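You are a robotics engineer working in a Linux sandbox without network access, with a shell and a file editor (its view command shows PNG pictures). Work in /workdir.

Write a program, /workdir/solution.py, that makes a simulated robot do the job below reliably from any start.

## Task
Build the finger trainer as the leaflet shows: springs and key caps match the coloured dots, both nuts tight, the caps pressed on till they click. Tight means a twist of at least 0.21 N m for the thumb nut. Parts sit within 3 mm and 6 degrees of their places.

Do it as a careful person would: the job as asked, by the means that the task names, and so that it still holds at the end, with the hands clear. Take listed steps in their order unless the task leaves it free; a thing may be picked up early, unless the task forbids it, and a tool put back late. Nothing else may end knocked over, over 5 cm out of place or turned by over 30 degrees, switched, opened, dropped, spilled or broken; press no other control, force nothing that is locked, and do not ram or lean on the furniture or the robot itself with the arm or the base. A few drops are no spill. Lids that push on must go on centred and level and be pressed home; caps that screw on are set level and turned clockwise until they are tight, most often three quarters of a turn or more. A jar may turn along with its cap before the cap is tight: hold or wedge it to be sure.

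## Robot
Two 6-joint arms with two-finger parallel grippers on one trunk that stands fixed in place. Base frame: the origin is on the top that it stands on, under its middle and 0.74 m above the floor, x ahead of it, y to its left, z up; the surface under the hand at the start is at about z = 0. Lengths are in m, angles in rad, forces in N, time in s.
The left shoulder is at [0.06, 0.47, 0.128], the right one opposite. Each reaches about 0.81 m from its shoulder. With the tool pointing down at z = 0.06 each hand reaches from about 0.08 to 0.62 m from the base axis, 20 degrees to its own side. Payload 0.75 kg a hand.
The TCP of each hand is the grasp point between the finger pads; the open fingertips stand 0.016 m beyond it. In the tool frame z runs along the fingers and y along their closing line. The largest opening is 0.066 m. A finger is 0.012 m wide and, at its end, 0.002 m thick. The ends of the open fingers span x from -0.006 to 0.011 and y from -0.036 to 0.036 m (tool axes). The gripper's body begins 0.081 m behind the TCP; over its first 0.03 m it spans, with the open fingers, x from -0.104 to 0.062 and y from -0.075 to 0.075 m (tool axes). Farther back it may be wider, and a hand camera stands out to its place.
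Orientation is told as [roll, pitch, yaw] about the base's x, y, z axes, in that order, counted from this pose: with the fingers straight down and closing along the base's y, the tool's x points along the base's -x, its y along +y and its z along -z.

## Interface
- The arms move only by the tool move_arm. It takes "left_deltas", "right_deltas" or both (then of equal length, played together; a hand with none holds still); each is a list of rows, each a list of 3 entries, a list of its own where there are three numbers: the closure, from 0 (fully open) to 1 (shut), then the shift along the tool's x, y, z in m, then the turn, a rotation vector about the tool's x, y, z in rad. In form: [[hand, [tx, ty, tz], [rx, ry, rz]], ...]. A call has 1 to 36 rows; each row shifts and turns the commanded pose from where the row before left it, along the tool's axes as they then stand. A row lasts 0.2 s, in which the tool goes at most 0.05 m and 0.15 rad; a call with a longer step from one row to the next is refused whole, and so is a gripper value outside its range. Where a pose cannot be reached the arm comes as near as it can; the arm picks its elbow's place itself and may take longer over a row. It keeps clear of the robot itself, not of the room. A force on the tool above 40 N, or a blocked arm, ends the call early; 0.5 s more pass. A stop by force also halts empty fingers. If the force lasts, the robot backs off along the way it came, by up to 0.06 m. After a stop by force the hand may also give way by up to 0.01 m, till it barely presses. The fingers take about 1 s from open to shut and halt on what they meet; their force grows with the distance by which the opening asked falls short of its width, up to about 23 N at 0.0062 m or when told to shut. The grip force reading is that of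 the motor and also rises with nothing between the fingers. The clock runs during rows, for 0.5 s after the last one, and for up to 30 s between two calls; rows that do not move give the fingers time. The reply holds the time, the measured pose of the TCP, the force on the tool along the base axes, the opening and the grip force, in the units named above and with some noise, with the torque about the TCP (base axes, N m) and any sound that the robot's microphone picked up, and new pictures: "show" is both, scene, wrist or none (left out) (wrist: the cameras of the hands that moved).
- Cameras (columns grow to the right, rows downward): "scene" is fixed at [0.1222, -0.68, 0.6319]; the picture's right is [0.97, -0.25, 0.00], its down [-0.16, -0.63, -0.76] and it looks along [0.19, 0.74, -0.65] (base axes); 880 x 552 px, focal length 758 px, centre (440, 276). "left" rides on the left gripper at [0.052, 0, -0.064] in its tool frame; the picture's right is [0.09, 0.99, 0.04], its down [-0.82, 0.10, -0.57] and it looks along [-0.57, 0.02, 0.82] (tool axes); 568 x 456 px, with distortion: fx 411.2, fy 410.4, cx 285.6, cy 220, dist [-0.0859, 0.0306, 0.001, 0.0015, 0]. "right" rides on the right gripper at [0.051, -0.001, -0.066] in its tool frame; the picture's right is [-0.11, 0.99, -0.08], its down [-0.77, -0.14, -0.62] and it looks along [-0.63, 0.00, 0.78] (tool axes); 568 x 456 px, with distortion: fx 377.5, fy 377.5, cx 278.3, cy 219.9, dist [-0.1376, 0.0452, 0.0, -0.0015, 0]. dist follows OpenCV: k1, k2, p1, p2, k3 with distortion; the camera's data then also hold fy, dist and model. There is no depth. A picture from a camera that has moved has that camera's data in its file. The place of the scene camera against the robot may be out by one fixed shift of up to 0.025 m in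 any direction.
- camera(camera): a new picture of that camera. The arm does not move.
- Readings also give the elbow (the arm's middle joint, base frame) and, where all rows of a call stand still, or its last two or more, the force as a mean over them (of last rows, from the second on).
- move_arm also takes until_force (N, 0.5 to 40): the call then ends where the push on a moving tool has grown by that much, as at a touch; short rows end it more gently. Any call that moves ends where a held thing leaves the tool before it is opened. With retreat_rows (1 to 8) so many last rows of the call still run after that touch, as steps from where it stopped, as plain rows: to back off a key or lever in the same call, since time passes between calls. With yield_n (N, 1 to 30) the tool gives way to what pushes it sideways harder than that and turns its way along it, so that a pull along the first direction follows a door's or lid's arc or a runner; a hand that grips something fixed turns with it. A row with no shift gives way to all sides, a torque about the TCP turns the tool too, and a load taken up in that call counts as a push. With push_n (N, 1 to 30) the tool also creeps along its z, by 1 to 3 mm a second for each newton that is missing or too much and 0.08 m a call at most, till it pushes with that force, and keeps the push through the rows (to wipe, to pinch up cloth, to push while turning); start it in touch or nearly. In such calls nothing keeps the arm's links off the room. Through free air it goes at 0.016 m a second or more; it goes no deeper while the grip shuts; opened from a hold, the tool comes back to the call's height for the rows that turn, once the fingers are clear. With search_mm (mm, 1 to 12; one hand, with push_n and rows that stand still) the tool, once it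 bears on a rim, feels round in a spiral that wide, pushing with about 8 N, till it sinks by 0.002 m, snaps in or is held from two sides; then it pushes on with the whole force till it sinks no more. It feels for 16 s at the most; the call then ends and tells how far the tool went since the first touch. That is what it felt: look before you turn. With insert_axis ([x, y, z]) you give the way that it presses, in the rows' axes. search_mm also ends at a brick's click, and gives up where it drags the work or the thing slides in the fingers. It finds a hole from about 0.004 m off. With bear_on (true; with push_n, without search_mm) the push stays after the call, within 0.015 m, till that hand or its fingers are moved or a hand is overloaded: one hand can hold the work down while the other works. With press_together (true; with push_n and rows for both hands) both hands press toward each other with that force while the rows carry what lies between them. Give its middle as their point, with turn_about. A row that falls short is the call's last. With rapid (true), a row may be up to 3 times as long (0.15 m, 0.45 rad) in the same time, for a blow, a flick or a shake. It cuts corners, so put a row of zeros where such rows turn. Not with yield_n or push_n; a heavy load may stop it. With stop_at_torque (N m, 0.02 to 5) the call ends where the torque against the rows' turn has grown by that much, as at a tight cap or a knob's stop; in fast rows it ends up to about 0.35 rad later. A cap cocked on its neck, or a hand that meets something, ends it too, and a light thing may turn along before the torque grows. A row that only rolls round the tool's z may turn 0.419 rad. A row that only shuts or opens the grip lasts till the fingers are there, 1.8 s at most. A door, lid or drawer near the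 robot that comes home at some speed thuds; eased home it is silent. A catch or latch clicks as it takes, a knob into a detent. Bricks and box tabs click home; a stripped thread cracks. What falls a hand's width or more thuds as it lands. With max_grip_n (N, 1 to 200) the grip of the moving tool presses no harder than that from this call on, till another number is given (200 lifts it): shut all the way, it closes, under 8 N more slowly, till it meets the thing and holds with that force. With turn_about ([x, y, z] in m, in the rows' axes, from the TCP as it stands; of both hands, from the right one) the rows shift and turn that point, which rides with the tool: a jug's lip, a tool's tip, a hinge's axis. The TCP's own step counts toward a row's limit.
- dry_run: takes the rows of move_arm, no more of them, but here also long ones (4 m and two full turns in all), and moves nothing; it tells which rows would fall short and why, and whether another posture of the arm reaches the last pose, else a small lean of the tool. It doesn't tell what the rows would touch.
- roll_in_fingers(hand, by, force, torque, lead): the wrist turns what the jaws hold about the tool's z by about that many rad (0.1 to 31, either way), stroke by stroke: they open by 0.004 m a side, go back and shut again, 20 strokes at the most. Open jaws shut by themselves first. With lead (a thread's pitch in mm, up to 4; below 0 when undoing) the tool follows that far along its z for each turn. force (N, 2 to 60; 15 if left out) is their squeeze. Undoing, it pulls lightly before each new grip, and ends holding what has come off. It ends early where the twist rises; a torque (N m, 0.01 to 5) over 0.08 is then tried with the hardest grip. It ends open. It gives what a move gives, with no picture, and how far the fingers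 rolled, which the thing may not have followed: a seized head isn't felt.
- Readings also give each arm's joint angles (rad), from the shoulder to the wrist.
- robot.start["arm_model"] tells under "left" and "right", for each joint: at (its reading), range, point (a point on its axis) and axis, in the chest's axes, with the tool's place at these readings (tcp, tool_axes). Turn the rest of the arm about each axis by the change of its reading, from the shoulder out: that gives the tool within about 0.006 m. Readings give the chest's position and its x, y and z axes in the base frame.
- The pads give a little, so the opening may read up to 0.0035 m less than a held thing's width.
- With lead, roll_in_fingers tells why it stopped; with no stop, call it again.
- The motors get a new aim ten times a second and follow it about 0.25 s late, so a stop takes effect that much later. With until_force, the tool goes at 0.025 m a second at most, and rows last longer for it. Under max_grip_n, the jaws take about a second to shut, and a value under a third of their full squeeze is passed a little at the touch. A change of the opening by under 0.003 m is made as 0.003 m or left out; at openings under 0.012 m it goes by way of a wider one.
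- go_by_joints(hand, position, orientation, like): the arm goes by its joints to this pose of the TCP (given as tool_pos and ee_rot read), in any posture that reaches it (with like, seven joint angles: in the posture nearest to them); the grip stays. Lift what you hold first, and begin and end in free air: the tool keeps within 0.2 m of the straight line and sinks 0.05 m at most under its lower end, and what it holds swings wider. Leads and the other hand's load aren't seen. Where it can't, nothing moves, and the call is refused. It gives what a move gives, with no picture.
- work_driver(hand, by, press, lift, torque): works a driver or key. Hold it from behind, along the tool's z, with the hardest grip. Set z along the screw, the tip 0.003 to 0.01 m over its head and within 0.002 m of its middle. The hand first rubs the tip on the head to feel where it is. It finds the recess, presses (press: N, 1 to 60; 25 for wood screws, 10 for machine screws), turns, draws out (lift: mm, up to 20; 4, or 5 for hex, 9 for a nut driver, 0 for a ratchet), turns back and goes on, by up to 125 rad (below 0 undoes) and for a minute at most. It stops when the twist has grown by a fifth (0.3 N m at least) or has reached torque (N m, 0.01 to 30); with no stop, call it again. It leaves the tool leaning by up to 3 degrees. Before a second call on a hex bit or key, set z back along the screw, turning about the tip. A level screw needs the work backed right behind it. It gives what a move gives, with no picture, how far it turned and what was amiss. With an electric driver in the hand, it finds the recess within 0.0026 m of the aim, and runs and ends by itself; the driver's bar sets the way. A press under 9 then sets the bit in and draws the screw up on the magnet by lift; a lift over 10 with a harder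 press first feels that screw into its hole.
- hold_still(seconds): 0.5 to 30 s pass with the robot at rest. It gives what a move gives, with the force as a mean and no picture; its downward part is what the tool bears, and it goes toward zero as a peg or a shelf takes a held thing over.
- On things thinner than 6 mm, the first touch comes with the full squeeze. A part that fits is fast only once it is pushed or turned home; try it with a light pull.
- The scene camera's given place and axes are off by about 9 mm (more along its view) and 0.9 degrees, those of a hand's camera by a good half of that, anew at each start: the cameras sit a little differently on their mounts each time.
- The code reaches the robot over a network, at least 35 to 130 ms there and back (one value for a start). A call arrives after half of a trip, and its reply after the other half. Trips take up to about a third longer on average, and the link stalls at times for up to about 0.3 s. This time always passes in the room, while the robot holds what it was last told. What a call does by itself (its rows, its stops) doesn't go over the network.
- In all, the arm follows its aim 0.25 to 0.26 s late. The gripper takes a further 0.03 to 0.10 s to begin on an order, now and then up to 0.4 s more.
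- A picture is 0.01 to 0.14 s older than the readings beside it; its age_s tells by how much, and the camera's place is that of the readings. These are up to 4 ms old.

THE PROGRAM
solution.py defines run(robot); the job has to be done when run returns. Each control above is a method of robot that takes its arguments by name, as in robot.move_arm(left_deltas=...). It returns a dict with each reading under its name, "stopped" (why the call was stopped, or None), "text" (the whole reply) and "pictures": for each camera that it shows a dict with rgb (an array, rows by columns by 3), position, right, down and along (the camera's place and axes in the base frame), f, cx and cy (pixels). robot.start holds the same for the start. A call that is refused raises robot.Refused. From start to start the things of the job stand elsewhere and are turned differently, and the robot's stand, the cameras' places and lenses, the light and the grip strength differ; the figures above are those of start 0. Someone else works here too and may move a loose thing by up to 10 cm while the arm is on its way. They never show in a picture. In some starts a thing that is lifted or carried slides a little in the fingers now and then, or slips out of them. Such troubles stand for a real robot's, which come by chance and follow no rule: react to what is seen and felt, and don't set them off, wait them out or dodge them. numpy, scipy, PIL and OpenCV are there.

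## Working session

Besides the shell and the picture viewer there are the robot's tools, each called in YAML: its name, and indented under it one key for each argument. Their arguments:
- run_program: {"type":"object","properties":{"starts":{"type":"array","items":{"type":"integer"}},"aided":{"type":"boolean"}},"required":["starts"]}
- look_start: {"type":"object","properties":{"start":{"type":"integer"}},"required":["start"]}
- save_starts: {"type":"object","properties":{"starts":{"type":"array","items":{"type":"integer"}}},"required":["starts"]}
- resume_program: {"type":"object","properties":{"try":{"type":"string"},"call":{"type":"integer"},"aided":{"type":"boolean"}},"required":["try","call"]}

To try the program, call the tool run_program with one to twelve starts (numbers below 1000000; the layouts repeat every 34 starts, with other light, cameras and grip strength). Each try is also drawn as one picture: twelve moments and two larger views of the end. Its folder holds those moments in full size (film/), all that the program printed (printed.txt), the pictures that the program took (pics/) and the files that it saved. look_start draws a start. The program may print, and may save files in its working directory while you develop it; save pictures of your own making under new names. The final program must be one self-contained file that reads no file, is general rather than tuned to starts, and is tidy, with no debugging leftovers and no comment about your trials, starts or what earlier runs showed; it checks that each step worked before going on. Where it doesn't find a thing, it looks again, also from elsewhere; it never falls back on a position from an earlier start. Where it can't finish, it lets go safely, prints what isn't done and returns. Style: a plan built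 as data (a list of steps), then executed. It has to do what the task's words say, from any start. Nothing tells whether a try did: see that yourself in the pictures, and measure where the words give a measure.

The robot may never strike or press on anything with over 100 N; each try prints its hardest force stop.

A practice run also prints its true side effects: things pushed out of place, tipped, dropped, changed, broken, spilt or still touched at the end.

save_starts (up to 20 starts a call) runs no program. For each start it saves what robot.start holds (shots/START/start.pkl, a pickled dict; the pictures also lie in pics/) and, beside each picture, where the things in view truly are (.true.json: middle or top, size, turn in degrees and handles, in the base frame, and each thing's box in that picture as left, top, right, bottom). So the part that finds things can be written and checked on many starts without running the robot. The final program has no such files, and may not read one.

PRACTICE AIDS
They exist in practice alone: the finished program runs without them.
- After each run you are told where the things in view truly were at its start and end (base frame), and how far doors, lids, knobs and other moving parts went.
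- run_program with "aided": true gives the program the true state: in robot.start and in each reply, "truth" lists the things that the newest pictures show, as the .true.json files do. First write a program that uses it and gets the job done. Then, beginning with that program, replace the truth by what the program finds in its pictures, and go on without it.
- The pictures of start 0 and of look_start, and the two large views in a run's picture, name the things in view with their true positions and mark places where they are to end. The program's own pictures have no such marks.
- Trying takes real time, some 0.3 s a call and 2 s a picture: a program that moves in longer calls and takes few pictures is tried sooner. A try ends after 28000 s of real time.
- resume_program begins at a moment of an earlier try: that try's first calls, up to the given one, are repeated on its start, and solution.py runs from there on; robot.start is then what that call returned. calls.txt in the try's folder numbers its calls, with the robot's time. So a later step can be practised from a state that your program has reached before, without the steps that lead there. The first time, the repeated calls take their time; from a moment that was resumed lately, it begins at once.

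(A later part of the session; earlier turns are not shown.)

```bash
cd /workdir && cat src/e_shapes.py src/f_world.py
```

```text
# ------------------------------------------------------------------ shapes

def rectangle(half, z, sign=0, corner=0.0):
    x, y = half
    return np.concatenate([line((corner - x, -y, z), (x - corner, -y, z), sign, 30),
                           line((x, corner - y, z), (x, y - corner, z), sign),
                           line((x - corner, y, z), (corner - x, y, z), sign, 30),
                           line((-x, y - corner, z), (-x, corner - y, z), sign)])


def outside(*gaps):
    """Signed distance to a shape, from the gaps to it along axes at right angles."""
    return np.sqrt(sum(np.maximum(gap, 0) ** 2 for gap in gaps)) + np.minimum(functools.reduce(np.maximum, gaps), 0)


class Turned:
    """A round part. Its profile lists height and radius from the foot up; holes gives the radius at each end."""

    def __init__(self, profile, holes, scale):
        self.profile = np.array(profile) * scale * MM
        self.holes = np.array(holes) * scale * MM
        self.height, self.radius = self.profile.max(0)
        self.walls = [(z0, z1, r0) for (z0, r0), (z1, r1) in zip(self.profile, self.profile[1:]) if r0 == r1]

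    def distance(self, points):
        r, z = length(points[..., :2]), points[..., 2]
        return np.min([outside(r - max(r0, r1), np.maximum(z0 - z, z - z1))
                       for (z0, r0), (z1, r1) in zip(self.profile, self.profile[1:]) if z1 > z0], 0)

    def outline(self, eye):
        closed = np.r_[[[0, 0]], self.profile, [[self.height, 0]]]
        rise, flare = unit(np.diff(closed, axis=0)).T
        pieces = []
        for i, (z, r) in enumerate(self.profile):
            if flare[i] * rise[i + 1] > rise[i] * flare[i + 1]:
                ring = circle(z * UP, r, count=int(r / (0.25 * MM)))
                sight = unit(eye - ring[:, :3])
                radial = np.sum(sight[:, :2] * ring[:, :2], 1) / r
                below, above = (rise[j] * radial - flare[j] * sight[:, 2] > 0 for j in (i, i + 1))
                sharp = rise[i] * rise[i + 1] + flare[i] * flare[i + 1] < 0.1
                pieces.append(ring[below | above if sharp else below ^ above])
        for z0, z1, r in self.walls:
            if length(eye[:2]) > r + 0.2 * abs(eye[2]):
                for side in (-1, 1):
                    spoke = about_z(side * np.arccos(r / length(eye[:2]))) @ unit(eye * (1, 1, 0)) * r
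                    count = int((z1 - z0) * length(unit(eye)[:2]) / (1.6 * MM))
                    pieces.append(line(*[spoke + z0 * UP, spoke + z1 * UP][::side], count=count))
        for z, hole, way in zip((0, self.height), self.holes, (-1, 1)):
            if hole and way * unit(eye - z * UP)[2] > 0.25:
                pieces.append(circle(z * UP, hole, count=int(hole / (0.25 * MM))))
        outline = np.concatenate(pieces)
        return outline[~behind(self.distance, outline[:, :3], eye, self.height)]


class Slab:
    """A flat box, with its origin in the middle of its underside and round holes as x, y and radius."""

    def __init__(self, size, scale, holes=(), corner=0):
        self.half, self.height = np.array(size[:2]) * scale * MM / 2, size[2] * scale * MM
        self.holes, self.corner = np.reshape(holes, (-1, 3)) * scale * MM, corner * scale * MM
        self.radius = length(self.half)

    def distance(self, points):
        return outside(np.abs(points[..., 0]) - self.half[0], np.abs(points[..., 1]) - self.half[1],
                       np.abs(points[..., 2] - self.height / 2) - self.height / 2)

    def outline(self, eye):
        return np.concatenate([rectangle(self.half, self.height, corner=self.corner)]
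                              + [circle((x, y, self.height), r) for x, y, r in self.holes])


def behind(distance, points, eye, depth):
    """Which points the eye cannot see, because a solid lies on the first stretch of the way to it."""
    way = points[:, None] + unit(eye - points)[:, None] * np.arange(2 * MM, depth, 2 * MM)[:, None]
    return distance(way).min(1) < -0.2 * MM


def kit_shapes(scale):
    plate_holes = np.r_[np.c_[PEGS[:, :2] / MM, [6.95] * 5], np.c_[STUDS[:, :2] / MM, [4.45] * 2]] - (0, 22, 0)
    return {
        "spring": Turned([(0, 8), (0.9, 8.9), (29.1, 8.9), (30, 8)], (6.75, 6.75), scale),
        "plunger": Turned([(0, 4), (2.2, 5.9), (9.2, 5.9), (9.2, 10.9), (12.4, 10.9), (12.4, 6), (33.5, 6),
                           (35, 4.8), (35, 3.4), (42, 3.4), (43, 2.4)], (0, 0), scale),
        "spacer": Turned([(0, 9), (35, 9)], (4.3, 4.3), scale),
        "nut": Turned([(0, 13.3), (14.7, 13.3)], (4.05, 4.05), scale),
        "cap": Turned([(0, 11.9), (13.2, 11.9), (14, 11.2)], (3.6, 0), scale),
        "stud": Turned([(0, 4), (58.8, 4)], (0, 0), scale),
        "peg": Turned([(0, 6), (8.7, 6)], (0, 0), scale),
        "plate": Slab((244, 48, 6), scale, plate_holes),
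        "rack": Slab((250, 30, 12), scale, [(50 * i, 0, 6.7) for i in range(-2, 3)]),
        "mat": Slab((546, 300, 10), scale, corner=16),
        "base": Slab((250, 110, 18.3), scale, corner=16),
    }


# ------------------------------------------------------ a model of the table

COLOURS = ("black", "blue", "green", "red", "yellow")
HUES = {"red": 355, "yellow": 45, "green": 120, "blue": 220}
KIT = ([(kind, colour) for kind in ("spring", "cap") for colour in COLOURS]
       + [("plunger", "plain")] * 5 + [("spacer", "plain")] * 2 + [("nut", "yellow")] * 2 + [("plate", "plain")])
LEAST_MERIT = {"spring": 0.45, "plunger": 0.42, "spacer": 0.42, "nut": 0.5, "cap": 0.58}
STICK_HEIGHT, RACK_FLOOR = 12 * MM, 3 * MM


@dataclass(eq=False)
class Thing:
    kind: str
    shape: object
    pose: np.ndarray
    colour: str = "plain"
    merit: float = 1.0

    @property
    def middle(self):
        return apply(self.pose, self.shape.height / 2 * UP)

    @property
    def size(self):
        """The radius of a ball around the middle that holds it."""
        return np.hypot(self.shape.radius, self.shape.height / 2)

    def distance(self, points):
        return self.shape.distance(apply(invert(self.pose), points))


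def colour_name(rgb, ground):
    """Names a colour that was seen against a ground of the given brightness."""
    hue, saturation, value = cv2.cvtColor(np.float32([[rgb]]), cv2.COLOR_RGB2HSV)[0, 0]
    if saturation < 0.3:
        return "black" if value < 0.72 * ground else "plain"
    return min(HUES, key=lambda name: abs((HUES[name] - hue + 180) % 360 - 180))


def colours_at(points, views):
    """The median colour of the points, in each view that shows any."""
    seen = [view.sample(uv)[view.shows(uv)] for view in views for uv in [view.project(points)]]
    return [np.median(colours, 0) for colours in seen if len(colours)] or [np.zeros(3)]


def colour_of(thing, views):
    colours = []
    for view in views:
        rim = apply(thing.pose, thing.shape.outline(apply(invert(thing.pose), view.eye))[:, :3])
        colours += colours_at(rim + 0.13 * (thing.middle - rim), [view])
    ground = colours_at(circle(thing.middle, thing.size + 10 * MM)[:, :3], views)
    thing.hsv = cv2.cvtColor(np.float32([[np.median(colours, 0)]]), cv2.COLOR_RGB2HSV)[0, 0] / (1, 1, np.median(ground, 0).max())  # DEV
    return colour_name(np.median(colours, 0), np.median(ground, 0).max())


def best_views(views, point, count=6):
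    return sorted((view for view in views if view.shows(view.project(point))),
                  key=lambda view: length(view.eye - point))[:count]


def resting(shape, rotation, floor):
    """The pose of a round part that is turned so, has its middle over the origin and touches the floor."""
    z, r = shape.profile.T
    lowest = np.min((z - shape.height / 2) * rotation[2, 2] - r * length(rotation[2, :2]))
    return frame(rotation, (floor - lowest) * UP - rotation[:, 2] * shape.height / 2)


def toppled_turns(kind):
    """The ways in which a part may lie, or lean on something, when it does not stand level."""
    turns = [(tilt, yaw) for tilt in (55, 67, 79, 91, 103) for yaw in range(0, 360, 10)]
    if kind != "plunger":
        turns = [(90, yaw) for yaw in range(0, 180, 10)]
        turns += [(tilt, yaw) for tilt in (22, 45, 68) for yaw in range(0, 360, 15)]
    return [about_z(yaw * DEG) @ about_y(tilt * DEG) for tilt, yaw in turns]


def end_for_end(part):
    return part.pose @ frame(about_y(np.pi), part.shape.height * UP)


def top_shade(shape, pose, views):
    """How bright the middle of a part's top is against the rest of that end: low for a hole, None if unseen."""
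    top = shape.height * UP
    shades = [np.sum(colours_at(apply(pose, circle(top, 0.15 * shape.radius)[:, :3]), [view]))
              / (np.sum(colours_at(apply(pose, circle(top, 0.55 * shape.radius)[:, :3]), [view])) + 1)
              for view in views if unit(apply(invert(pose), view.eye) - top)[2] > 0.3]
    return np.median(shades) if shades else None


def turn_cap_right(cap, views):
    """A cap's outline is much the same either way up; its hole tells which end is the foot."""
    top, foot = (top_shade(cap.shape, pose, views) or 0.62 for pose in (cap.pose, end_for_end(cap)))
    cap.shade = top, foot  # DEV
    if top < foot:
        cap.pose = end_for_end(cap)


class World:
    """Where things are: the mat, the rack, the base, the loose parts and those already mounted."""

    def __init__(self, base, scale):
        self.base, self.scale, self.shapes = base, scale, kit_shapes(scale)
        self.mat_top = base[2, 3] - self.shapes["base"].height
        self.table = self.mat_top - self.shapes["mat"].height
        self.mat = self.rack = None
        self.loose, self.mounted = [], {}

    @property
    def parts(self):
        return self.loose + list(self.mounted.values())

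    def on_base(self, point):
        """A pose on the base, from a point of the drawing."""
        return self.base @ frame(None, self.scale * np.asarray(point))

    def move_base(self, base):
        for part in self.mounted.values():
            part.pose = base @ invert(self.base) @ part.pose
        self.base = base

    def solids(self, *but):
        fixed = [("base", -BASE_THICKNESS * UP)] + [("stud", stud) for stud in STUDS] + [("peg", peg) for peg in PEGS]
        things = [Thing(kind, self.shapes[kind], self.on_base(point)) for kind, point in fixed]
        return [thing for thing in things + [self.mat, self.rack] + self.parts if thing and thing not in but]

    def hidden(self, *but):
        """A test for points that lie behind known things."""
        def test(points, eye):
            middle, reach = points.mean(0), np.ptp(points, axis=0).max() + 0.13
            near = [thing for thing in self.solids(self.mat, *but) if thing.distance(middle) < reach]
            return behind(lambda way: np.min([np.ones(way.shape[:-1])] + [thing.distance(way) for thing in near], 0),
                          points, eye, 0.13)
        return test

    def edge_field(self, views):
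        eyes = np.array([view.eye[:2] for view in views])
        return EdgeField(views, [*eyes.min(0) - 0.12, self.table], [*eyes.max(0) + 0.12, self.table + 0.06])

    def is_taken(self, thing):
        return any(other.distance(thing.middle) < 4 * MM for other in self.solids(thing))

    def candidates(self, edges, kind, poses, spread, count):
        """Things of a kind that the views seem to show, where nothing else is known to be."""
        shape, found = self.shapes[kind], []
        for _, pose in edges.search(shape.outline, poses, 8 * count):
            thing = Thing(kind, shape, pose)
            views = best_views(edges.views, thing.middle) if isinstance(shape, Turned) else edges.views
            if len(found) < count and len(views) > 1 and (kind == "mat" or not self.is_taken(thing)):
                fit = fit_pose(shape.outline, pose, spread, views, (4, 3, 2, 2))
                thing.pose, thing.merit = fit.pose, fit.merit
                if isinstance(shape, Turned):
                    thing.colour = colour_of(thing, views)
                found.append(thing)
        return found

    def find_slab(self, edges, kind, floor, yaws):
        poses = [frame(about_z(yaw * DEG), floor * UP) for yaw in yaws]
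        found = self.candidates(edges, kind, poses, [1e-4, 1e-4, 0.03, 4 * MM, 4 * MM, 0.05 * MM], 4)
        best = max(found, key=lambda thing: thing.merit, default=None)
        log('slab', kind, np.sort([t.merit for t in found])[::-1], best and best.middle * 1e3)  # DEV
        return best if best and best.merit > 0.25 else None

    def find_furniture(self, edges):
        self.mat = self.find_slab(edges, "mat", self.table, np.arange(70, 110, 0.6))
        if not self.mat:
            raise Trouble("the mat is not to be seen")
        self.rack = self.find_slab(edges, "rack", self.mat_top, np.arange(66, 114, 1.2))

    def missing(self):
        known = [(part.kind, part.colour) for part in self.parts]
        return collections.Counter(KIT) - collections.Counter(known)

    def find_parts(self, edges):
        """Adds the missing parts that the views show: those that stand first, then those that lie."""
        if self.missing()["plate", "plain"]:
            plate = self.find_slab(edges, "plate", self.mat_top + self.scale * STICK_HEIGHT, np.arange(0, 360, 1.5))
            self.loose += [plate] if plate and plate.merit > 0.55 else []
        for standing in (True, False):
            spread = [0.005, 0.005, 0.001, 2 * MM, 2 * MM, 0.3 * MM] if standing else [0.1, 0.1, 0.001, 2 * MM, 2 * MM, 2 * MM]
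            found = []
            for kind in sorted({kind for kind, _ in self.missing()} - {"plate"}):
                floors = [self.table, self.mat_top]
                if kind == "plunger":
                    floors.append(self.mat_top + RACK_FLOOR if standing else np.mean(floors))
                for floor in floors:
                    poses = [resting(self.shapes[kind], rotation, floor)
                             for rotation in ([np.eye(3)] if standing else toppled_turns(kind))]
                    found += self.candidates(edges, kind, poses, spread, 14)
            self.rejected = []  # DEV
            for thing in sorted(found, key=lambda thing: -thing.merit):
                wanted = self.missing()[thing.kind, thing.colour] and not self.is_taken(thing)
                if wanted and thing.merit > (LEAST_MERIT[thing.kind] if standing else 0.33):
                    self.loose.append(thing)
                    if thing.kind == "cap":
                        turn_cap_right(thing, best_views(edges.views, thing.middle))
                elif not self.is_taken(thing) and (thing.kind, thing.colour) in KIT:  # DEV
                    self.rejected.append(thing)  # DEV
```

```bash
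cd /workdir && cat src/g_grasps.py src/h_skills.py src/z_main.py
```

```text
# ------------------------------------------------------------------ grasps

PAD = np.array([3.3, 0, 9.5]) * MM
GRIP_HEIGHT = {"spring": 22, "plunger": 25, "spacer": 27, "nut": 9.5, "cap": 9, "plate": 2.5}
REVERSIBLE = ("spring", "spacer", "nut")
HOVER = 0.045
RELAY_COST, MOST_COST = 2.5, 40.0

# The gripper's rail, camera, housing and wrist, as boxes in the tool's frame.
HAND_BOXES = np.array([[(-23, -78, -100), (23, 78, -74)], [(38, -14, -100), (63, 14, -72)],
                       [(-104, -24, -135), (-23, 24, -92)], [(-40, -35, -235), (40, 35, -100)]]) * MM


@dataclass
class Move:
    """One arm takes a part from its start to a target, with a grasp: the tool's pose in the part's frame."""
    arm: Arm
    start: np.ndarray
    grasp: np.ndarray
    opening: float
    target: np.ndarray
    cost: float


def grip_width(thing):
    if isinstance(thing.shape, Slab):
        return 2 * thing.shape.half[1]
    return 2 * max(thing.shape.walls, key=lambda wall: wall[1] - wall[0])[2]


@functools.lru_cache(None)
def hand_points(opening):
    points = []
    for side in (-1, 1):
        corners = finger_corners(opening, side)
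        for first, last, count in zip(corners, corners[1:], (9, 3, 2)):
            for section in np.linspace(first, last, count, endpoint=False):
                for a, b in zip(section, np.roll(section, 1, 0)):
                    points += list(np.linspace(a, b, int(length(b - a) / (9 * MM)) + 1, endpoint=False))
    for low, high in HAND_BOXES:
        grid = lattice(*(np.linspace(a, b, int((b - a) / (16 * MM)) + 2) for a, b in zip(low, high)))
        points += list(grid[np.any((grid == low) | (grid == high), -1)])
    return np.array(points)


def crowding(world, poses, opening, part):
    """For each tool pose, a cost that grows as the hand comes near anything but the part."""
    local = hand_points(round(opening, 4))
    points = poses[:, None, :3, 3] + np.einsum("nij,pj->npi", poses[:, :3, :3], local)
    margins = np.minimum(0.1 * (FINGER[0, 0] - local[:, 2]), 10 * MM)
    gaps = [np.min(points[..., 2] - margins, 1) - world.table + 3 * MM]
    rows, columns = np.nonzero(points[..., 2] < world.table + 0.135)
    points, margins = points[rows, columns], margins[columns]

    def least(chosen, values):
        result = np.ones(len(poses))
        np.minimum.at(result, rows[chosen], values)
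        return result

    for thing in world.solids(part):
        flat = isinstance(thing.shape, Slab)
        near = np.nonzero(points[:, 2] < thing.middle[2] + (thing.shape.height if flat else thing.size) + 0.025)[0]
        near = near[length(points[near] - thing.middle) < thing.size + 0.025]
        gaps.append(least(near, thing.distance(points[near]) - margins[near]) + (3 * MM if flat else -3 * MM))
    gaps = np.array(gaps)
    cost = np.sum(np.exp(-gaps / (3 * MM)), 0) + 10 * np.clip(1 - gaps[0] / (3 * MM), 0, None)

    # What stands around the mat is not modelled, so the hand would rather not reach out there low down.
    beyond = np.minimum(world.mat.distance(np.c_[points[:, :2], np.full(len(points), world.mat_top)]) - 12 * MM,
                        length(points[:, :2] - poses[rows, :2, 3]) - 20 * MM)
    intrusion = np.minimum(beyond, world.table + 0.125 - points[:, 2])
    return cost + 2 * np.tanh(np.maximum(-least(slice(None), -intrusion), 0) / 0.03)


def pose_costs(world, arm, poses, opening, part):
    """What it costs to work at each tool pose, coming down on it from above."""
    raised = frame(None, HOVER * UP) @ poses
    costs = np.full(poses.shape[:-2], np.inf)
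    able = arm.reaches(poses) & arm.reaches(raised, 0.004) & (poses[..., 2, 2] < -0.15)
    if able.any():
        q = arm.linkage.joints(poses[able])
        costs[able] = (crowding(world, poses[able], opening, part) + 0.02 * q[:, 5] ** 2 + 0.1 * q[:, 3] ** 2
                       + np.exp(-arm.linkage.spare_reach(poses[able]) / 0.012) + np.arccos(-poses[able][:, 2, 2] * 0.9999) ** 2)
    return costs


def spins(part):
    """The turns about its axis that leave a part as it is."""
    angles = np.arange(0, 360, 10) if isinstance(part.shape, Turned) else [0]
    return np.array([frame(about_z(angle * DEG)) for angle in angles])


def grasps_of(world, part, toppled):
    """Grasps that pitch the hand about its closing line; a spin of the part gives the others."""
    pitches = np.r_[-170:-80:15, -80:81:5, 95:171:15] if toppled else np.arange(-40, 41, 10)
    pad = PAD * UP if part.kind == "nut" else PAD
    grasps = [frame(about_y(pitch * DEG) @ DOWN, GRIP_HEIGHT[part.kind] * world.scale * MM * UP)
              @ frame(None, -pad - (abs(pitch) > 35) * 2.5 * MM * UP) for pitch in pitches]
    if part.kind == "plate":
        grasps += [frame(about_z(np.pi)) @ grasp for grasp in grasps]
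    return np.array(grasps)


def relay_poses(world, part, toppled):
    """Poses on free spots between the arms, at which a part can change hands or be gripped anew."""
    spots = lattice(np.arange(0.12, 0.5, 0.005), np.arange(-0.25, 0.25, 0.005), [world.mat_top]).reshape(-1, 3)
    inside = -outside(*(np.abs(apply(invert(world.mat.pose), spots)[:, :2]) - world.mat.shape.half).T)
    room = np.min([thing.distance(spots + 8 * MM * UP) for thing in world.solids(part, world.mat)], 0)
    merit = np.minimum(np.minimum(room, np.abs(inside) + 12 * MM), 0.04) - 0.08 * np.abs(spots[:, 1])
    rotations = [np.eye(3)]
    if toppled:
        tilt = (103 if part.kind == "plunger" else 90) * DEG
        rotations += [about_z(yaw * DEG) @ about_y(tilt) for yaw in range(0, 360, 60)]
    poses = []
    for _ in range(2):
        best = merit.argmax()
        floor = world.mat_top if inside[best] > 0 else world.table
        poses += [shifted(resting(part.shape, rotation, floor), spots[best] * (1, 1, 0)) for rotation in rotations]
        merit[length(spots - spots[best]) < 0.12] = -1
    return poses


def next_move(world, arms, part, seat):
    """The first of the moves that bring a part to its seat at the least cost."""
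    toppled = part.pose[2, 2] < 0.9
    grasps, turns = grasps_of(world, part, toppled), spins(part)
    width = grip_width(part)

    def costs_at(pose, room):
        tools = pose @ turns[None] @ grasps[:, None]
        return np.array([pose_costs(world, arm, tools, width + room, part) for arm in arms])

    starts = [part.pose] + [end_for_end(part)] * int(toppled and part.kind in REVERSIBLE)
    ways = list(itertools.product(starts, (12 * MM, 6 * MM)))
    picks = np.array([costs_at(pose, room) + 0.6 * (room < 10 * MM) for pose, room in ways])
    targets, drops = [seat], [costs_at(seat, 7 * MM).min(2)]
    if part.kind == "nut":
        drops[0][:, grasps[:, 2, 2] > -0.999] = np.inf
    if np.min(picks.min((0, 3)) + drops[0]) > picks.min() + RELAY_COST:
        relays = relay_poses(world, part, toppled)
        there = np.array([costs_at(pose, 12 * MM).min(2) for pose in relays])
        onward = np.min(there + drops[0], (1, 2))
        onward = np.minimum(onward, np.min(np.min(there[:, None] + there, (2, 3)) + RELAY_COST + onward, 1))
        targets += relays
        drops += list(there + RELAY_COST + onward[:, None, None])
    totals = picks[:, None] + np.array(drops)[..., None]
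    way, target, arm, grasp, spin = np.unravel_index(totals.argmin(), totals.shape)
    pose, room = ways[way]
    return Move(arms[arm], pose @ turns[spin], grasps[grasp], width + room, targets[target], totals.min())


# ------------------------------------------------------------------ skills

SURVEY = np.array([(x, y * side) for side in (-1, 1) for row, y in enumerate((0.31, 0.18, 0.05))
                   for x in (0.24, 0.33, 0.42, 0.50)[::(-1) ** row]])
SURVEY_HEIGHT, TRAVEL_HEIGHT = 0.26, 0.165
TOUCH = 3.0


@dataclass(eq=False)
class Seat:
    """Where a part belongs in the drawing, and how far above that it meets what it slips onto."""
    kind: str
    colour: str
    point: np.ndarray
    entry: float


@dataclass
class Load:
    """A part in a hand, with its pose in the tool's frame."""
    arm: Arm
    part: Thing
    held: np.ndarray

    @property
    def foot(self):
        return self.held[:3, 3]


def variations(pose, *steps):
    """The pose first, then the pose nudged by each combination of steps; a step is an axis of six and its values."""
    moves = [[value * np.eye(6)[axis] for value in sorted(values, key=abs)] for axis, values in steps]
    return [nudged(pose, np.sum(combination, 0)) for combination in itertools.product(*moves)]


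class Builder:
    """The robot, what it knows of the table, and what it can do there."""

    def __init__(self, robot):
        self.arms = [Arm(robot, name) for name in ("left", "right")]
        self.world = self.busy = self.load = None

    def use(self, arm):
        """Only one arm is over the work at a time."""
        if self.busy not in (None, arm):
            self.travel(self.busy, self.busy.home)
        self.busy = arm

    def route(self, arm, goal):
        height = self.world.table + TRAVEL_HEIGHT
        if not arm.command_known:
            arm.go(shifted(arm.pose, max(height - arm.pose[2, 3], 0) * UP), free=False)
            arm.regain_command()
        low = [pose for pose in (arm.pose, goal) if pose[2, 3] < height - 5 * MM]
        return [shifted(pose, (height - pose[2, 3]) * UP) for pose in low] + [goal]

    def travel(self, arm, goal):
        if not arm.go(*self.route(arm, goal)):
            raise Trouble(f"the {arm.name} arm was stopped on its way")

    def look_from(self, arm, pose):
        self.use(arm)
        return arm.look(*self.route(arm, pose))

    def look_down(self, x, y):
        arm = self.arms[int(y < 0)]
        camera = frame(about_z(0.1 * arm.side - np.pi / 2) @ about_x(np.pi), (x, y, self.world.table + SURVEY_HEIGHT))
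        arm.closure = 0
        return self.look_from(arm, camera @ invert(arm.mount))

    def calibrate(self):
        for arm in self.arms:
            arm.regain_command()
        self.arms[1].go(self.arms[1].home)
        self.world = World(*calibrate_on_base(self.arms))

    def survey(self, spots=SURVEY):
        edges = self.world.edge_field([self.look_down(x, y) for x, y in spots])
        if not self.world.mat:
            self.world.find_furniture(edges)
        self.world.find_parts(edges)
        log('SURVEY', len(spots), 'missing', dict(self.world.missing()))  # DEV

    def lose(self, part):
        self.world.loose.remove(part)
        self.load = None

    def sight_base(self, view):
        """Takes the base's place from the view, if that shows it."""
        world = self.world
        fit = fit_pose(functools.partial(base_outline, world.scale), world.base, [0.002, 0.002, 0.01, 1.5 * MM, 1.5 * MM, 0.5 * MM],
                       [view], (8, 6, 4, 3, 2), world.hidden())
        log('  base', step_to(world.base, fit.pose) * 1e3, round(fit.support, 2), fit.points)  # DEV
        if fit.support > 0.55 and fit.points > 40:
            world.move_base(nudged(world.base, step_to(world.base, fit.pose) * (0, 0, 1, 1, 1, 0)))

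    def pick(self, part, move):
        arm, world = move.arm, self.world
        arm.closure = 1 - move.opening / WIDEST
        view = self.look_from(arm, shifted(move.start @ move.grasp, 0.02 * UP) @ frame(None, -0.03 * UP))
        spread = [0.002] * 3 + [1.5 * MM, 1.5 * MM, 0.1 * MM] if move.start[2, 2] > 0.99 else [0.02] * 3 + [1 * MM] * 3
        fit = fit_pose(part.shape.outline, move.start, spread, [view], (8, 6, 4, 3, 3), world.hidden(part))
        log('  hover', step_to(move.start, fit.pose) * 1e3, round(fit.support, 2), round(fit.weakest, 2), fit.points)  # DEV
        show(view, part.shape, fit.pose)  # DEV
        if fit.support < 0.35:
            self.lose(part)
            raise Trouble(f"the {part.kind} is not where it was")
        part.pose = fit.pose
        tool = part.pose @ move.grasp
        arm.go(shifted(tool, 0.025 * UP), shifted(tool, 0.014 * UP), stride=0.015)
        arm.lower(tool, PAD, 0, 2.6 * MM)
        arm.set_opening(0)
        log('  gripped', arm.opening, round(grip_width(part), 4), arm.reply[arm.name + '_grasp_force'], step_to(tool, arm.pose) * 1e3)  # DEV
        if abs(arm.opening + 1.2 * MM - grip_width(part)) > 3 * MM:
            arm.set_opening(move.opening)
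            self.lose(part)
            raise Trouble(f"the fingers missed the {part.kind}")
        held = invert(move.grasp)
        held[[0, 2], 3] = (invert(arm.pose) @ part.pose)[[0, 2], 3]
        self.load = Load(arm, part, held)
        arm.go(shifted(arm.pose, 0.02 * UP), stride=0.01)

    def sight_load(self, view):
        """Sees how the part sits between the fingers, where it may have slid."""
        arm, part, held = self.load.arm, self.load.part, self.load.held
        if arm.opening < grip_width(part) - 5 * MM:
            self.lose(part)
            raise Trouble(f"the {part.kind} slipped out of the fingers")
        tool = view.pose @ invert(arm.mount)
        pads = tool @ frame(None, PAD)
        slides = variations(pads, (1, np.arange(-2, 3) * 0.13), (3, np.arange(-1, 2) * 2.5 * MM), (5, np.arange(-1, 3) * 2.5 * MM))
        fit = best_fit(part.shape.outline, [slid @ shifted(held, -PAD) for slid in slides],
                       [0.01, 0.03, 0.01, 1 * MM, 1 * MM, 0.6 * MM], [view])
        log('  in hand', step_to(tool @ held, fit.pose) * 1e3, round(fit.support, 2), round(fit.weakest, 2), fit.points, arm.opening)  # DEV
        show(view, part.shape, fit.pose)  # DEV
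        part.pose, self.load.held = fit.pose, invert(tool) @ fit.pose

    def place(self, target_now, entry):
        """Lowers the load till it rests at its target. Where it lands on a rim, it is lifted and aimed a little aside."""
        world, load, arm = self.world, self.load, self.load.arm
        turns = spins(load.part)
        spin = turns[pose_costs(world, arm, target_now() @ turns @ invert(load.held), grip_width(load.part) + 7 * MM, load.part).argmin()]
        offsets = lattice(np.arange(-14, 15), np.arange(-14, 15), [0])[:, :, 0] * 0.25 * MM
        odds = (1 + (length(offsets) / MM) ** 2) ** -2
        for attempt in range(10):
            hover = shifted(target_now() @ spin @ invert(load.held), (entry + 0.035) * UP)
            view = arm.look(hover) if attempt else self.look_from(arm, hover)
            self.sight_load(view)
            if entry and load.part.kind != "plate":
                self.sight_base(view)
            tool = target_now() @ spin @ invert(load.held)
            goal = shifted(tool, offsets.reshape(-1, 3)[ndimage.gaussian_filter(odds, 2).argmax()])
            arm.go(shifted(goal, (entry + 0.016) * UP), stride=0.012)
            limit = arm.lower(goal, load.foot, entry + 3 * MM) + TOUCH
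            if arm.lower(goal, load.foot, entry - 4 * MM, 1.8 * MM, limit=limit) < limit:
                if arm.lower(goal, load.foot, 4 * MM, 4 * MM, 0.8 * MM, limit + 3) < limit + 3:
                    arm.lower(goal, load.foot, -4 * MM, 1.8 * MM, 0.8 * MM, limit)
            miss = apply(arm.pose, load.foot) - apply(tool, load.foot)
            log('  landed', miss * 1e3, round(limit, 1), arm.push)  # DEV
            if miss[2] < 2.5 * MM:
                return tool
            odds *= 1 - 0.8 * np.exp(-(length(offsets[..., :2] - miss[:2]) / MM) ** 4)
        raise Trouble(f"the {load.part.kind} does not go into its place")

    def let_go(self):
        arm, part = self.load.arm, self.load.part
        part.pose = arm.pose @ self.load.held
        arm.set_opening(grip_width(part) + 7 * MM)
        self.load = None
        arm.go(shifted(arm.pose, 0.03 * UP), stride=0.012, free=False)
        return part

    def confirm(self, part, target):
        arm = self.busy
        part.pose = target
        arm.closure = 0
        view = self.look_from(arm, arm.viewpoint(part.middle, 0.16, 35 * DEG))
        fit = fit_pose(part.shape.outline, target, [0.02] * 3 + [1 * MM] * 3, [view], (6, 4, 3, 2), self.world.hidden(part))
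        log('  placed', step_to(target, fit.pose) * 1e3, round(fit.support, 2), round(fit.weakest, 2), fit.points)  # DEV
        show(view, part.shape, fit.pose)  # DEV
        if fit.support < 0.35:
            self.lose(part)
            raise Trouble(f"the {part.kind} did not stay where it was put")

    def find(self, seat):
        world = self.world
        for spots in (None, SURVEY):
            if spots is not None:
                self.survey(spots)
            if parts := [part for part in world.loose if (part.kind, part.colour) == (seat.kind, seat.colour)]:
                return min(parts, key=lambda part: length(part.middle - world.on_base(seat.point)[:3, 3]))
        raise Trouble(f"no {seat.kind} is to be seen")

    def fetch(self, seat):
        world = self.world
        part, target = self.find(seat), world.on_base(seat.point)
        for _ in range(4):
            move = next_move(world, self.arms, part, target)
            log('MOVE', seat.kind, seat.colour, move.arm.name, part.middle * 1e3, 'tilt', round(np.degrees(angle_between(part.pose[:3, 2], UP))), 'pitch', round(np.degrees(np.arctan2(-move.grasp[0, 2], -move.grasp[2, 2]))), 'cost', round(move.cost, 1), '' if move.target is target else move.target[:3, 3])  # DEV
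            self.pick(part, move)
            if move.target is target:
                return
            self.place(lambda: move.target, 0)
            self.confirm(self.let_go(), move.target)
        raise Trouble(f"no hand gets the {part.kind} to its place")

    def mount(self, seat):
        world = self.world
        self.fetch(seat)
        self.place(lambda: world.on_base(seat.point), seat.entry * world.scale)
        part = self.let_go()
        self.confirm(part, world.on_base(seat.point))
        world.loose.remove(part)
        world.mounted[seat] = part


def run(robot):
    b = Builder(robot)
    b.calibrate()
    b.survey()
    checkpoint(b)
    seats = ([Seat("spring", c, p, PEG_HEIGHT) for c, p in zip(COLOURS, PEGS)] + [Seat("plunger", "plain", p + 0.0208 * UP, 0.0092) for p in PEGS]
             + [Seat("spacer", "plain", p, STUD_HEIGHT) for p in STUDS] + [Seat("plate", "plain", np.array([0, 0.022, 0.035]), 0.0238)])
    for seat in seats:
        for _ in range(3):
            try:
                b.mount(seat)
                break
            except Trouble as e:
                log('TROUBLE', e)
                if b.load: return
    b.travel(b.busy, b.busy.home)
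    checkpoint(b)
```

```bash
cd /workdir && cat dev/tail.py dev/load.py dev/m2.py dev/ed.py dev/lg dev/ims.py dev/t16.py dev/data.py; ls runs
```

```text
import pickle as _pk, traceback as _tb, time as _tm
np.set_printoptions(suppress=True, linewidth=220, precision=2)
_REC = []
def log(*a):
    with open('log.txt', 'a') as f: print('[%d %.0f]' % (len(_REC) - 1, _REC[-1][2].get('clock', -1) if _REC and isinstance(_REC[-1][2], dict) else 0), *a, file=f)
def _slim(o):
    o = dict(o); o['pictures'] = {c: {k: (cv2.imencode('.png', np.asarray(v, np.uint8))[1] if k == 'rgb' else v) for k, v in p.items()} for c, p in (o.get('pictures') or {}).items()}
    return o
class _Recorder:
    def __init__(s, r): s._r = r; s.start = r.start; s.Refused = r.Refused; _REC.append(('start', {}, _slim(r.start)))
    def __getattr__(s, n):
        def call(**kw):
            try: o = getattr(s._r, n)(**kw)
            except s.Refused as e: _REC.append((n, kw, str(e))); log('REFUSED', n, e); raise
            _REC.append((n, kw, _slim(o)))
            if o.get('stopped'): log('STOPPED', o['stopped'])
            for l in o['text'].splitlines():
                if 'sound' in l or 'heard' in l: log('SOUND', l)
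            return o
        return call
_IMS = []
def show(v, shape, pose, size=200):
    p = apply(pose, shape.height / 2 * UP); u = v.project(p); k = size / 2 / (max(.026, shape.radius * .5) * v.focal[0] / length(p - v.eye))
    M = np.array([[k, 0, size / 2 - k * u[0]], [0, k, size / 2 - k * u[1]]]); im = cv2.warpAffine(v.pixels, M, (size, size), flags=cv2.INTER_CUBIC).clip(0, 255).astype(np.uint8)
    uv = v.project(apply(pose, shape.outline(apply(invert(pose), v.eye))[:, :3]))
    for u in uv[v.shows(uv)] @ M[:, :2].T + M[:, 2]: cv2.circle(im, tuple(np.round(u).astype(int).tolist()), 0, (255, 0, 255), 1)
    cv2.putText(im, str(len(_REC) - 1), (2, 14), 0, .45, (255, 0, 0)); _IMS.append((len(_REC) - 1, im))
_CLASSES = ('Builder', 'Arm', 'Linkage', 'World', 'Thing', 'Turned', 'Slab', 'Seat', 'Load')
def _flat(x, memo):
    if type(x).__name__ in _CLASSES:
        if id(x) not in memo:
            memo[id(x)] = None; memo[id(x)] = (type(x).__name__, {k: _flat(_slim(v) if k == 'reply' else v, memo) for k, v in vars(x).items() if k not in ('robot', 'rejected')})
        return ('@', id(x))
    if isinstance(x, (list, tuple, set)): return type(x)(_flat(y, memo) for y in x)
    if type(x) is dict: return {_flat(k, memo): _flat(v, memo) for k, v in x.items()}
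    return None if isinstance(x, View) else x
def checkpoint(b):
    memo = {}; _pk.dump((_flat(b, memo), memo), open('ck%d.pkl' % (len(_REC) - 1), 'wb')); log('CHECKPOINT')
def restore(robot, blob):
    import base64, zlib
    root, memo = _pk.loads(zlib.decompress(base64.b64decode(blob)))
    made = {k: object.__new__(globals()[v[0]]) for k, v in memo.items()}
    def un(x):
        if isinstance(x, tuple) and len(x) == 2 and isinstance(x[0], str) and x[0] == '@': return made[x[1]]
        if isinstance(x, (list, tuple, set)): return type(x)(un(y) for y in x)
        return {un(k): un(v) for k, v in x.items()} if type(x) is dict else x
    for k, v in memo.items(): vars(made[k]).update(un(v[1]))
    b = un(root)
    for a in b.arms: a.robot = robot; a.reply['pictures'] = {}
    return b
_run = run
def run(robot):
    try: _run(_Recorder(robot))
    except Exception: log(_tb.format_exc()); print(_tb.format_exc()[-600:])
    finally: log('cpu', _tm.process_time()); _pk.dump(_REC, open('rec.pkl', 'wb')); _pk.dump(_IMS, open('ims.pkl', 'wb'))
import glob,sys,pickle,time
sys.path.insert(0,'/workdir/dev')
QUIET=[False]
def log(*a):
    if not QUIET[0]: print(*a)
for _f in sorted(glob.glob('/workdir/src/[a-z]_*.py')): exec(compile(open(_f).read(),_f,'exec'))
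from mont import mont
np.set_printoptions(suppress=True,linewidth=200,precision=2)
def fat(o):
    o=dict(o);o['pictures']={c:{**p,'rgb':cv2.imdecode(p['rgb'],1)} for c,p in o['pictures'].items()};return o
def rec(run): return pickle.load(open(f'/workdir/runs/{run}/rec.pkl','rb'))
class Fake:
    class Refused(Exception): pass
    def __init__(s,start): s.start=start;s.o=start
    def camera(s,camera): return s.o
def view_of(arm,o):
    arm.robot.o=o
    if arm.name+'_ee_rot' in o: arm.take(o)
    return arm.look()
import base64,zlib
_t=open('/workdir/dev/tail.py').read();_pk=pickle;_IMS=[];_REC=[0]
exec(_t[_t.index('def show('):_t.index('_run = run')])
class Replay:
    """Builder state of a checkpoint with the recorded pictures of a run"""
    def __init__(s,run,ck=None):
        s.R=rec(run);ck=ck or max(glob.glob(f'/workdir/runs/{run}/ck*.pkl'),key=lambda f:-int(f.split('ck')[-1][:-4]))
        s.b=restore(Fake(None),base64.b64encode(zlib.compress(open(ck if ck[0]=='/' else '/workdir/runs/'+ck,'rb').read())));s.w=s.b.world
        s.w.shapes=kit_shapes(s.w.scale)
        for p in s.w.parts: p.shape=s.w.shapes[p.kind]
    def view(s,n):
        o=fat(s.R[n][2]);a=s.b.arms[int('left' not in o['pictures'])];k=n
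        while isinstance(s.R[k][2],str) or a.name+'_ee_rot' not in s.R[k][2]: k-=1
        a.take(s.R[k][2]);return view_of(a,o)
def flush(cols=8):
    ims=[im for _,im in _IMS];cols=min(cols,len(ims))
    while len(ims)%cols: ims.append(ims[0]*0)
    cv2.imwrite('/workdir/view/a.png',np.vstack([np.hstack(ims[i:i+cols]) for i in range(0,len(ims),cols)])[...,::-1])
def land(b, seat, floor):
    world, load, arm = b.world, b.load, b.load.arm
    entry = seat.entry * world.scale; target_now = lambda: world.on_base(seat.point)
    turns = spins(load.part)
    spin = turns[pose_costs(world, arm, target_now() @ turns @ invert(load.held), grip_width(load.part) + 7 * MM, load.part).argmin()]
    view = b.look_from(arm, shifted(target_now() @ spin @ invert(load.held), (entry + 0.035) * UP))
    b.sight_load(view); b.sight_base(view)
    goal = target_now() @ spin @ invert(load.held)
    arm.go(shifted(goal, (entry + 0.016) * UP), stride=0.012)
    limit = arm.lower(goal, load.foot, entry + 3 * MM) + TOUCH
    arm.lower(goal, load.foot, floor, 1.8 * MM, limit=limit)
    return goal

def state(arm, goal, foot):
    r = arm.reply
    log('  at', (apply(arm.pose, foot) - apply(goal, foot)) * 1e3, round(arm.joints[5], 2), r[arm.name + '_ft_force'], r[arm.name + '_moment'], arm.opening)

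def run(robot):
    b = restore(robot, BLOB); w = b.world; log('scale', w.scale)
    seat = Seat("nut", "yellow", STUDS[0] + 0.041 * UP, 0.0178)
    b.fetch(seat); goal = land(b, seat, -4 * MM); arm = b.load.arm; foot = b.load.foot; part = b.load.part
    show(arm.look(), part.shape, arm.pose @ b.load.held)
    while arm.read_joints[5] < 2.5:
        arm.send([nudged(arm.command, [0, 0, 0.5, 0, 0, 0.15 * MM])]); state(arm, goal, foot)
        if abs(arm.reply[arm.name + '_moment'][2]) > 0.2: break
    for _ in range(4):
        arm.take(robot.roll_in_fingers(hand=arm.name, by=31, torque=0.3, lead=1.25)); state(arm, goal, foot)
        log([l for l in arm.reply['text'].splitlines() if not l.startswith(('left', 'right', 'chest'))])
        show(arm.look(), part.shape, w.on_base(seat.point))
        if arm.reply['stopped']: break
    arm.lose_command(); b.let_go()
    b.confirm(part, w.on_base(seat.point))
    w.loose.remove(part); w.mounted[seat] = part
    seat = Seat("cap", "green", PEGS[2] + 0.0558 * UP, 0.008)
    b.fetch(seat); goal = land(b, seat, -20 * MM); arm = b.load.arm; foot = b.load.foot; part = b.load.part
    show(arm.look(), part.shape, arm.pose @ b.load.held)
    arm.lower(goal, foot, -30 * MM, 2 * MM, 0.8 * MM, 30)
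    show(arm.look(), part.shape, arm.pose @ b.load.held)
    arm.go(goal, stride=0.005, free=False); state(arm, goal, foot)
    b.let_go(); b.confirm(part, w.on_base(seat.point))
def sub(f,a,b):
    f='/workdir/src/'+[x for x in __import__('os').listdir('/workdir/src') if x.startswith(f)][0] if '/' not in f else f
    s=open(f).read();assert s.count(a)==1,(f,s.count(a),a);open(f,'w').write(s.replace(a,b))
#!/bin/bash
# lg RUN FROM TO [-s]: log lines between calls (without sink lines unless -s)
awk -F'[][ ]' -v a=$2 -v b=$3 '$2>=a && $2<=b' /workdir/runs/$1/log.txt | { [ "$4" = -s ] && cat || grep -v ' sink '; } | sed 's/  */ /g; s/\[ /[/g; s/\. / /g; s/\.\]/]/g'
import sys,pickle,numpy as np,cv2
# ims.py RUN [from to] [cols]
run=sys.argv[1];ims=pickle.load(open(f'/workdir/runs/{run}/ims.pkl','rb'))
a=int(sys.argv[2]) if len(sys.argv)>2 else 0;b=int(sys.argv[3]) if len(sys.argv)>3 else 10**6;cols=int(sys.argv[4]) if len(sys.argv)>4 else 8
if ims and isinstance(ims[0],tuple): ims=[im for n,im in ims if a<=n<=b]
else: ims=ims[a:b]
cols=min(cols,len(ims))
while len(ims)%cols: ims.append(ims[0]*0)
cv2.imwrite('/workdir/view/a.png',np.vstack([np.hstack(ims[i:i+cols]) for i in range(0,len(ims),cols)])[...,::-1]);print(len(ims))
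import pickle,sys,numpy as np,cv2
# t16.py run:call ...   raw wrist pictures, cropped to the fingers and enlarged
ims=[]
for a in sys.argv[1:]:
    r,n=a.split(':');o=pickle.load(open(f'/workdir/runs/{r}/rec.pkl','rb'))[int(n)][2]
    im=cv2.imdecode(list(o['pictures'].values())[0]['rgb'],1)
    I=dict(pickle.load(open(f'/workdir/runs/{r}/ims.pkl','rb')))
    ims.append(np.vstack([cv2.resize(im[100:340,140:380],(400,400),interpolation=cv2.INTER_CUBIC),cv2.resize(I[int(n)],(400,400),interpolation=cv2.INTER_NEAREST)]))
cv2.imwrite('/workdir/view/a.png',np.hstack(ims)[...,::-1])
from load import *
RUNS={int(d.split('start')[1]):d.split('/')[-1] for p in('009','010') for d in glob.glob(f'/workdir/runs/{p}_*')}
def truths(R):
    T={}
    for _,_,o in R:
        for t in o.get('truth',[]):
            if 'centre' in t and not any(u['name']==t['name'] and length(np.subtract(u['centre'],t['centre']))<.004 for u in T.values()): T[len(T)]=t
    return list(T.values())
def sight(s):
    R=rec(RUNS[s]);rb=Fake(fat(R[0][2]));arms=[Arm(rb,n) for n in('left','right')];S=[];sv=[]
    for a in arms:
        P=[fat(o) for _,_,o in R[1:] if a.name in o['pictures']]
        for o in P[:-12]:
            v=view_of(a,o);f=find_base(v,.023)
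            if f:S.append((v,*f))
        sv+=[(a,o,k>=len(P)-12) for k,o in enumerate(P)]
    return R,arms,S,sv
def survey(s):
    import os
    f=f'/workdir/dev/cache{s}.pkl'
    R=rec(RUNS[s]);rb=Fake(fat(R[0][2]));arms=[Arm(rb,n) for n in('left','right')]
    if not os.path.exists(f):
        _,ar,S,_=sight(s);q=QUIET[0];QUIET[0]=True;b,sc=calibrate(ar,S);QUIET[0]=q;pickle.dump((b,sc,[(a.offsets,a.mount,vars(a.linkage)) for a in ar]),open(f,'wb'))
    b,sc,c=pickle.load(open(f,'rb'));V=[];C=[]
    for a,x in zip(arms,c):
        a.offsets,a.mount,l=x;a.linkage=copy.copy(a.linkage);a.linkage.__dict__.update(l);W=[view_of(a,fat(o)) for _,_,o in R[1:] if a.name in o['pictures']];V+=W[-12:];C+=W[:-12]
    return arms,b,sc,V,C,truths(R)
def crop(v,p,half=.032,size=160):
    u=v.project(np.array(p));h=half*v.focal[0]/((np.array(p)-v.eye)@v.pose[:3,2]);k=size/2/h
    M=np.array([[k,0,size/2-k*u[0]],[0,k,size/2-k*u[1]]])
    return cv2.warpAffine(v.pixels,M,(size,size),flags=cv2.INTER_CUBIC).clip(0,255).astype(np.uint8),M
def bviews(V,p,n):
    W=[v for v in V if v.shows(v.project(p+.015*np.array([[1,1,0],[1,-1,0],[-1,1,0],[-1,-1,0]]))).all()]
    return sorted(W,key=lambda v:length(v.eye-p))[:n]
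def drawn(v,shape,pose,half=.028,size=200,text=''):
    im,M=crop(v,apply(pose,shape.height/2*UP),half,size);o=shape.outline(apply(invert(pose),v.eye))
    for u in v.project(apply(pose,o[:,:3]))@M[:,:2].T+M[:,2]: cv2.circle(im,tuple(np.round(u).astype(int)),0,(255,0,255),2)
    cv2.putText(im,text,(2,14),0,.45,(255,0,0));return im
003_start0
004_start0
004_start12
004_start18
005_start12
006_start12
006_start13
006_start16
006_start21
006_start3
006_start7
007_start12
009_start0
009_start3
010_start1
010_start11
010_start14
010_start16
010_start19
010_start20
010_start4
010_start5
010_start6
010_start7
010_start8
010_start9
011_start10
011_start2
011_start4
012_start2
013_start2
013_start3
014_start10
014_start12
014_start13
014_start15
014_start2
014_start4
015_start15
```

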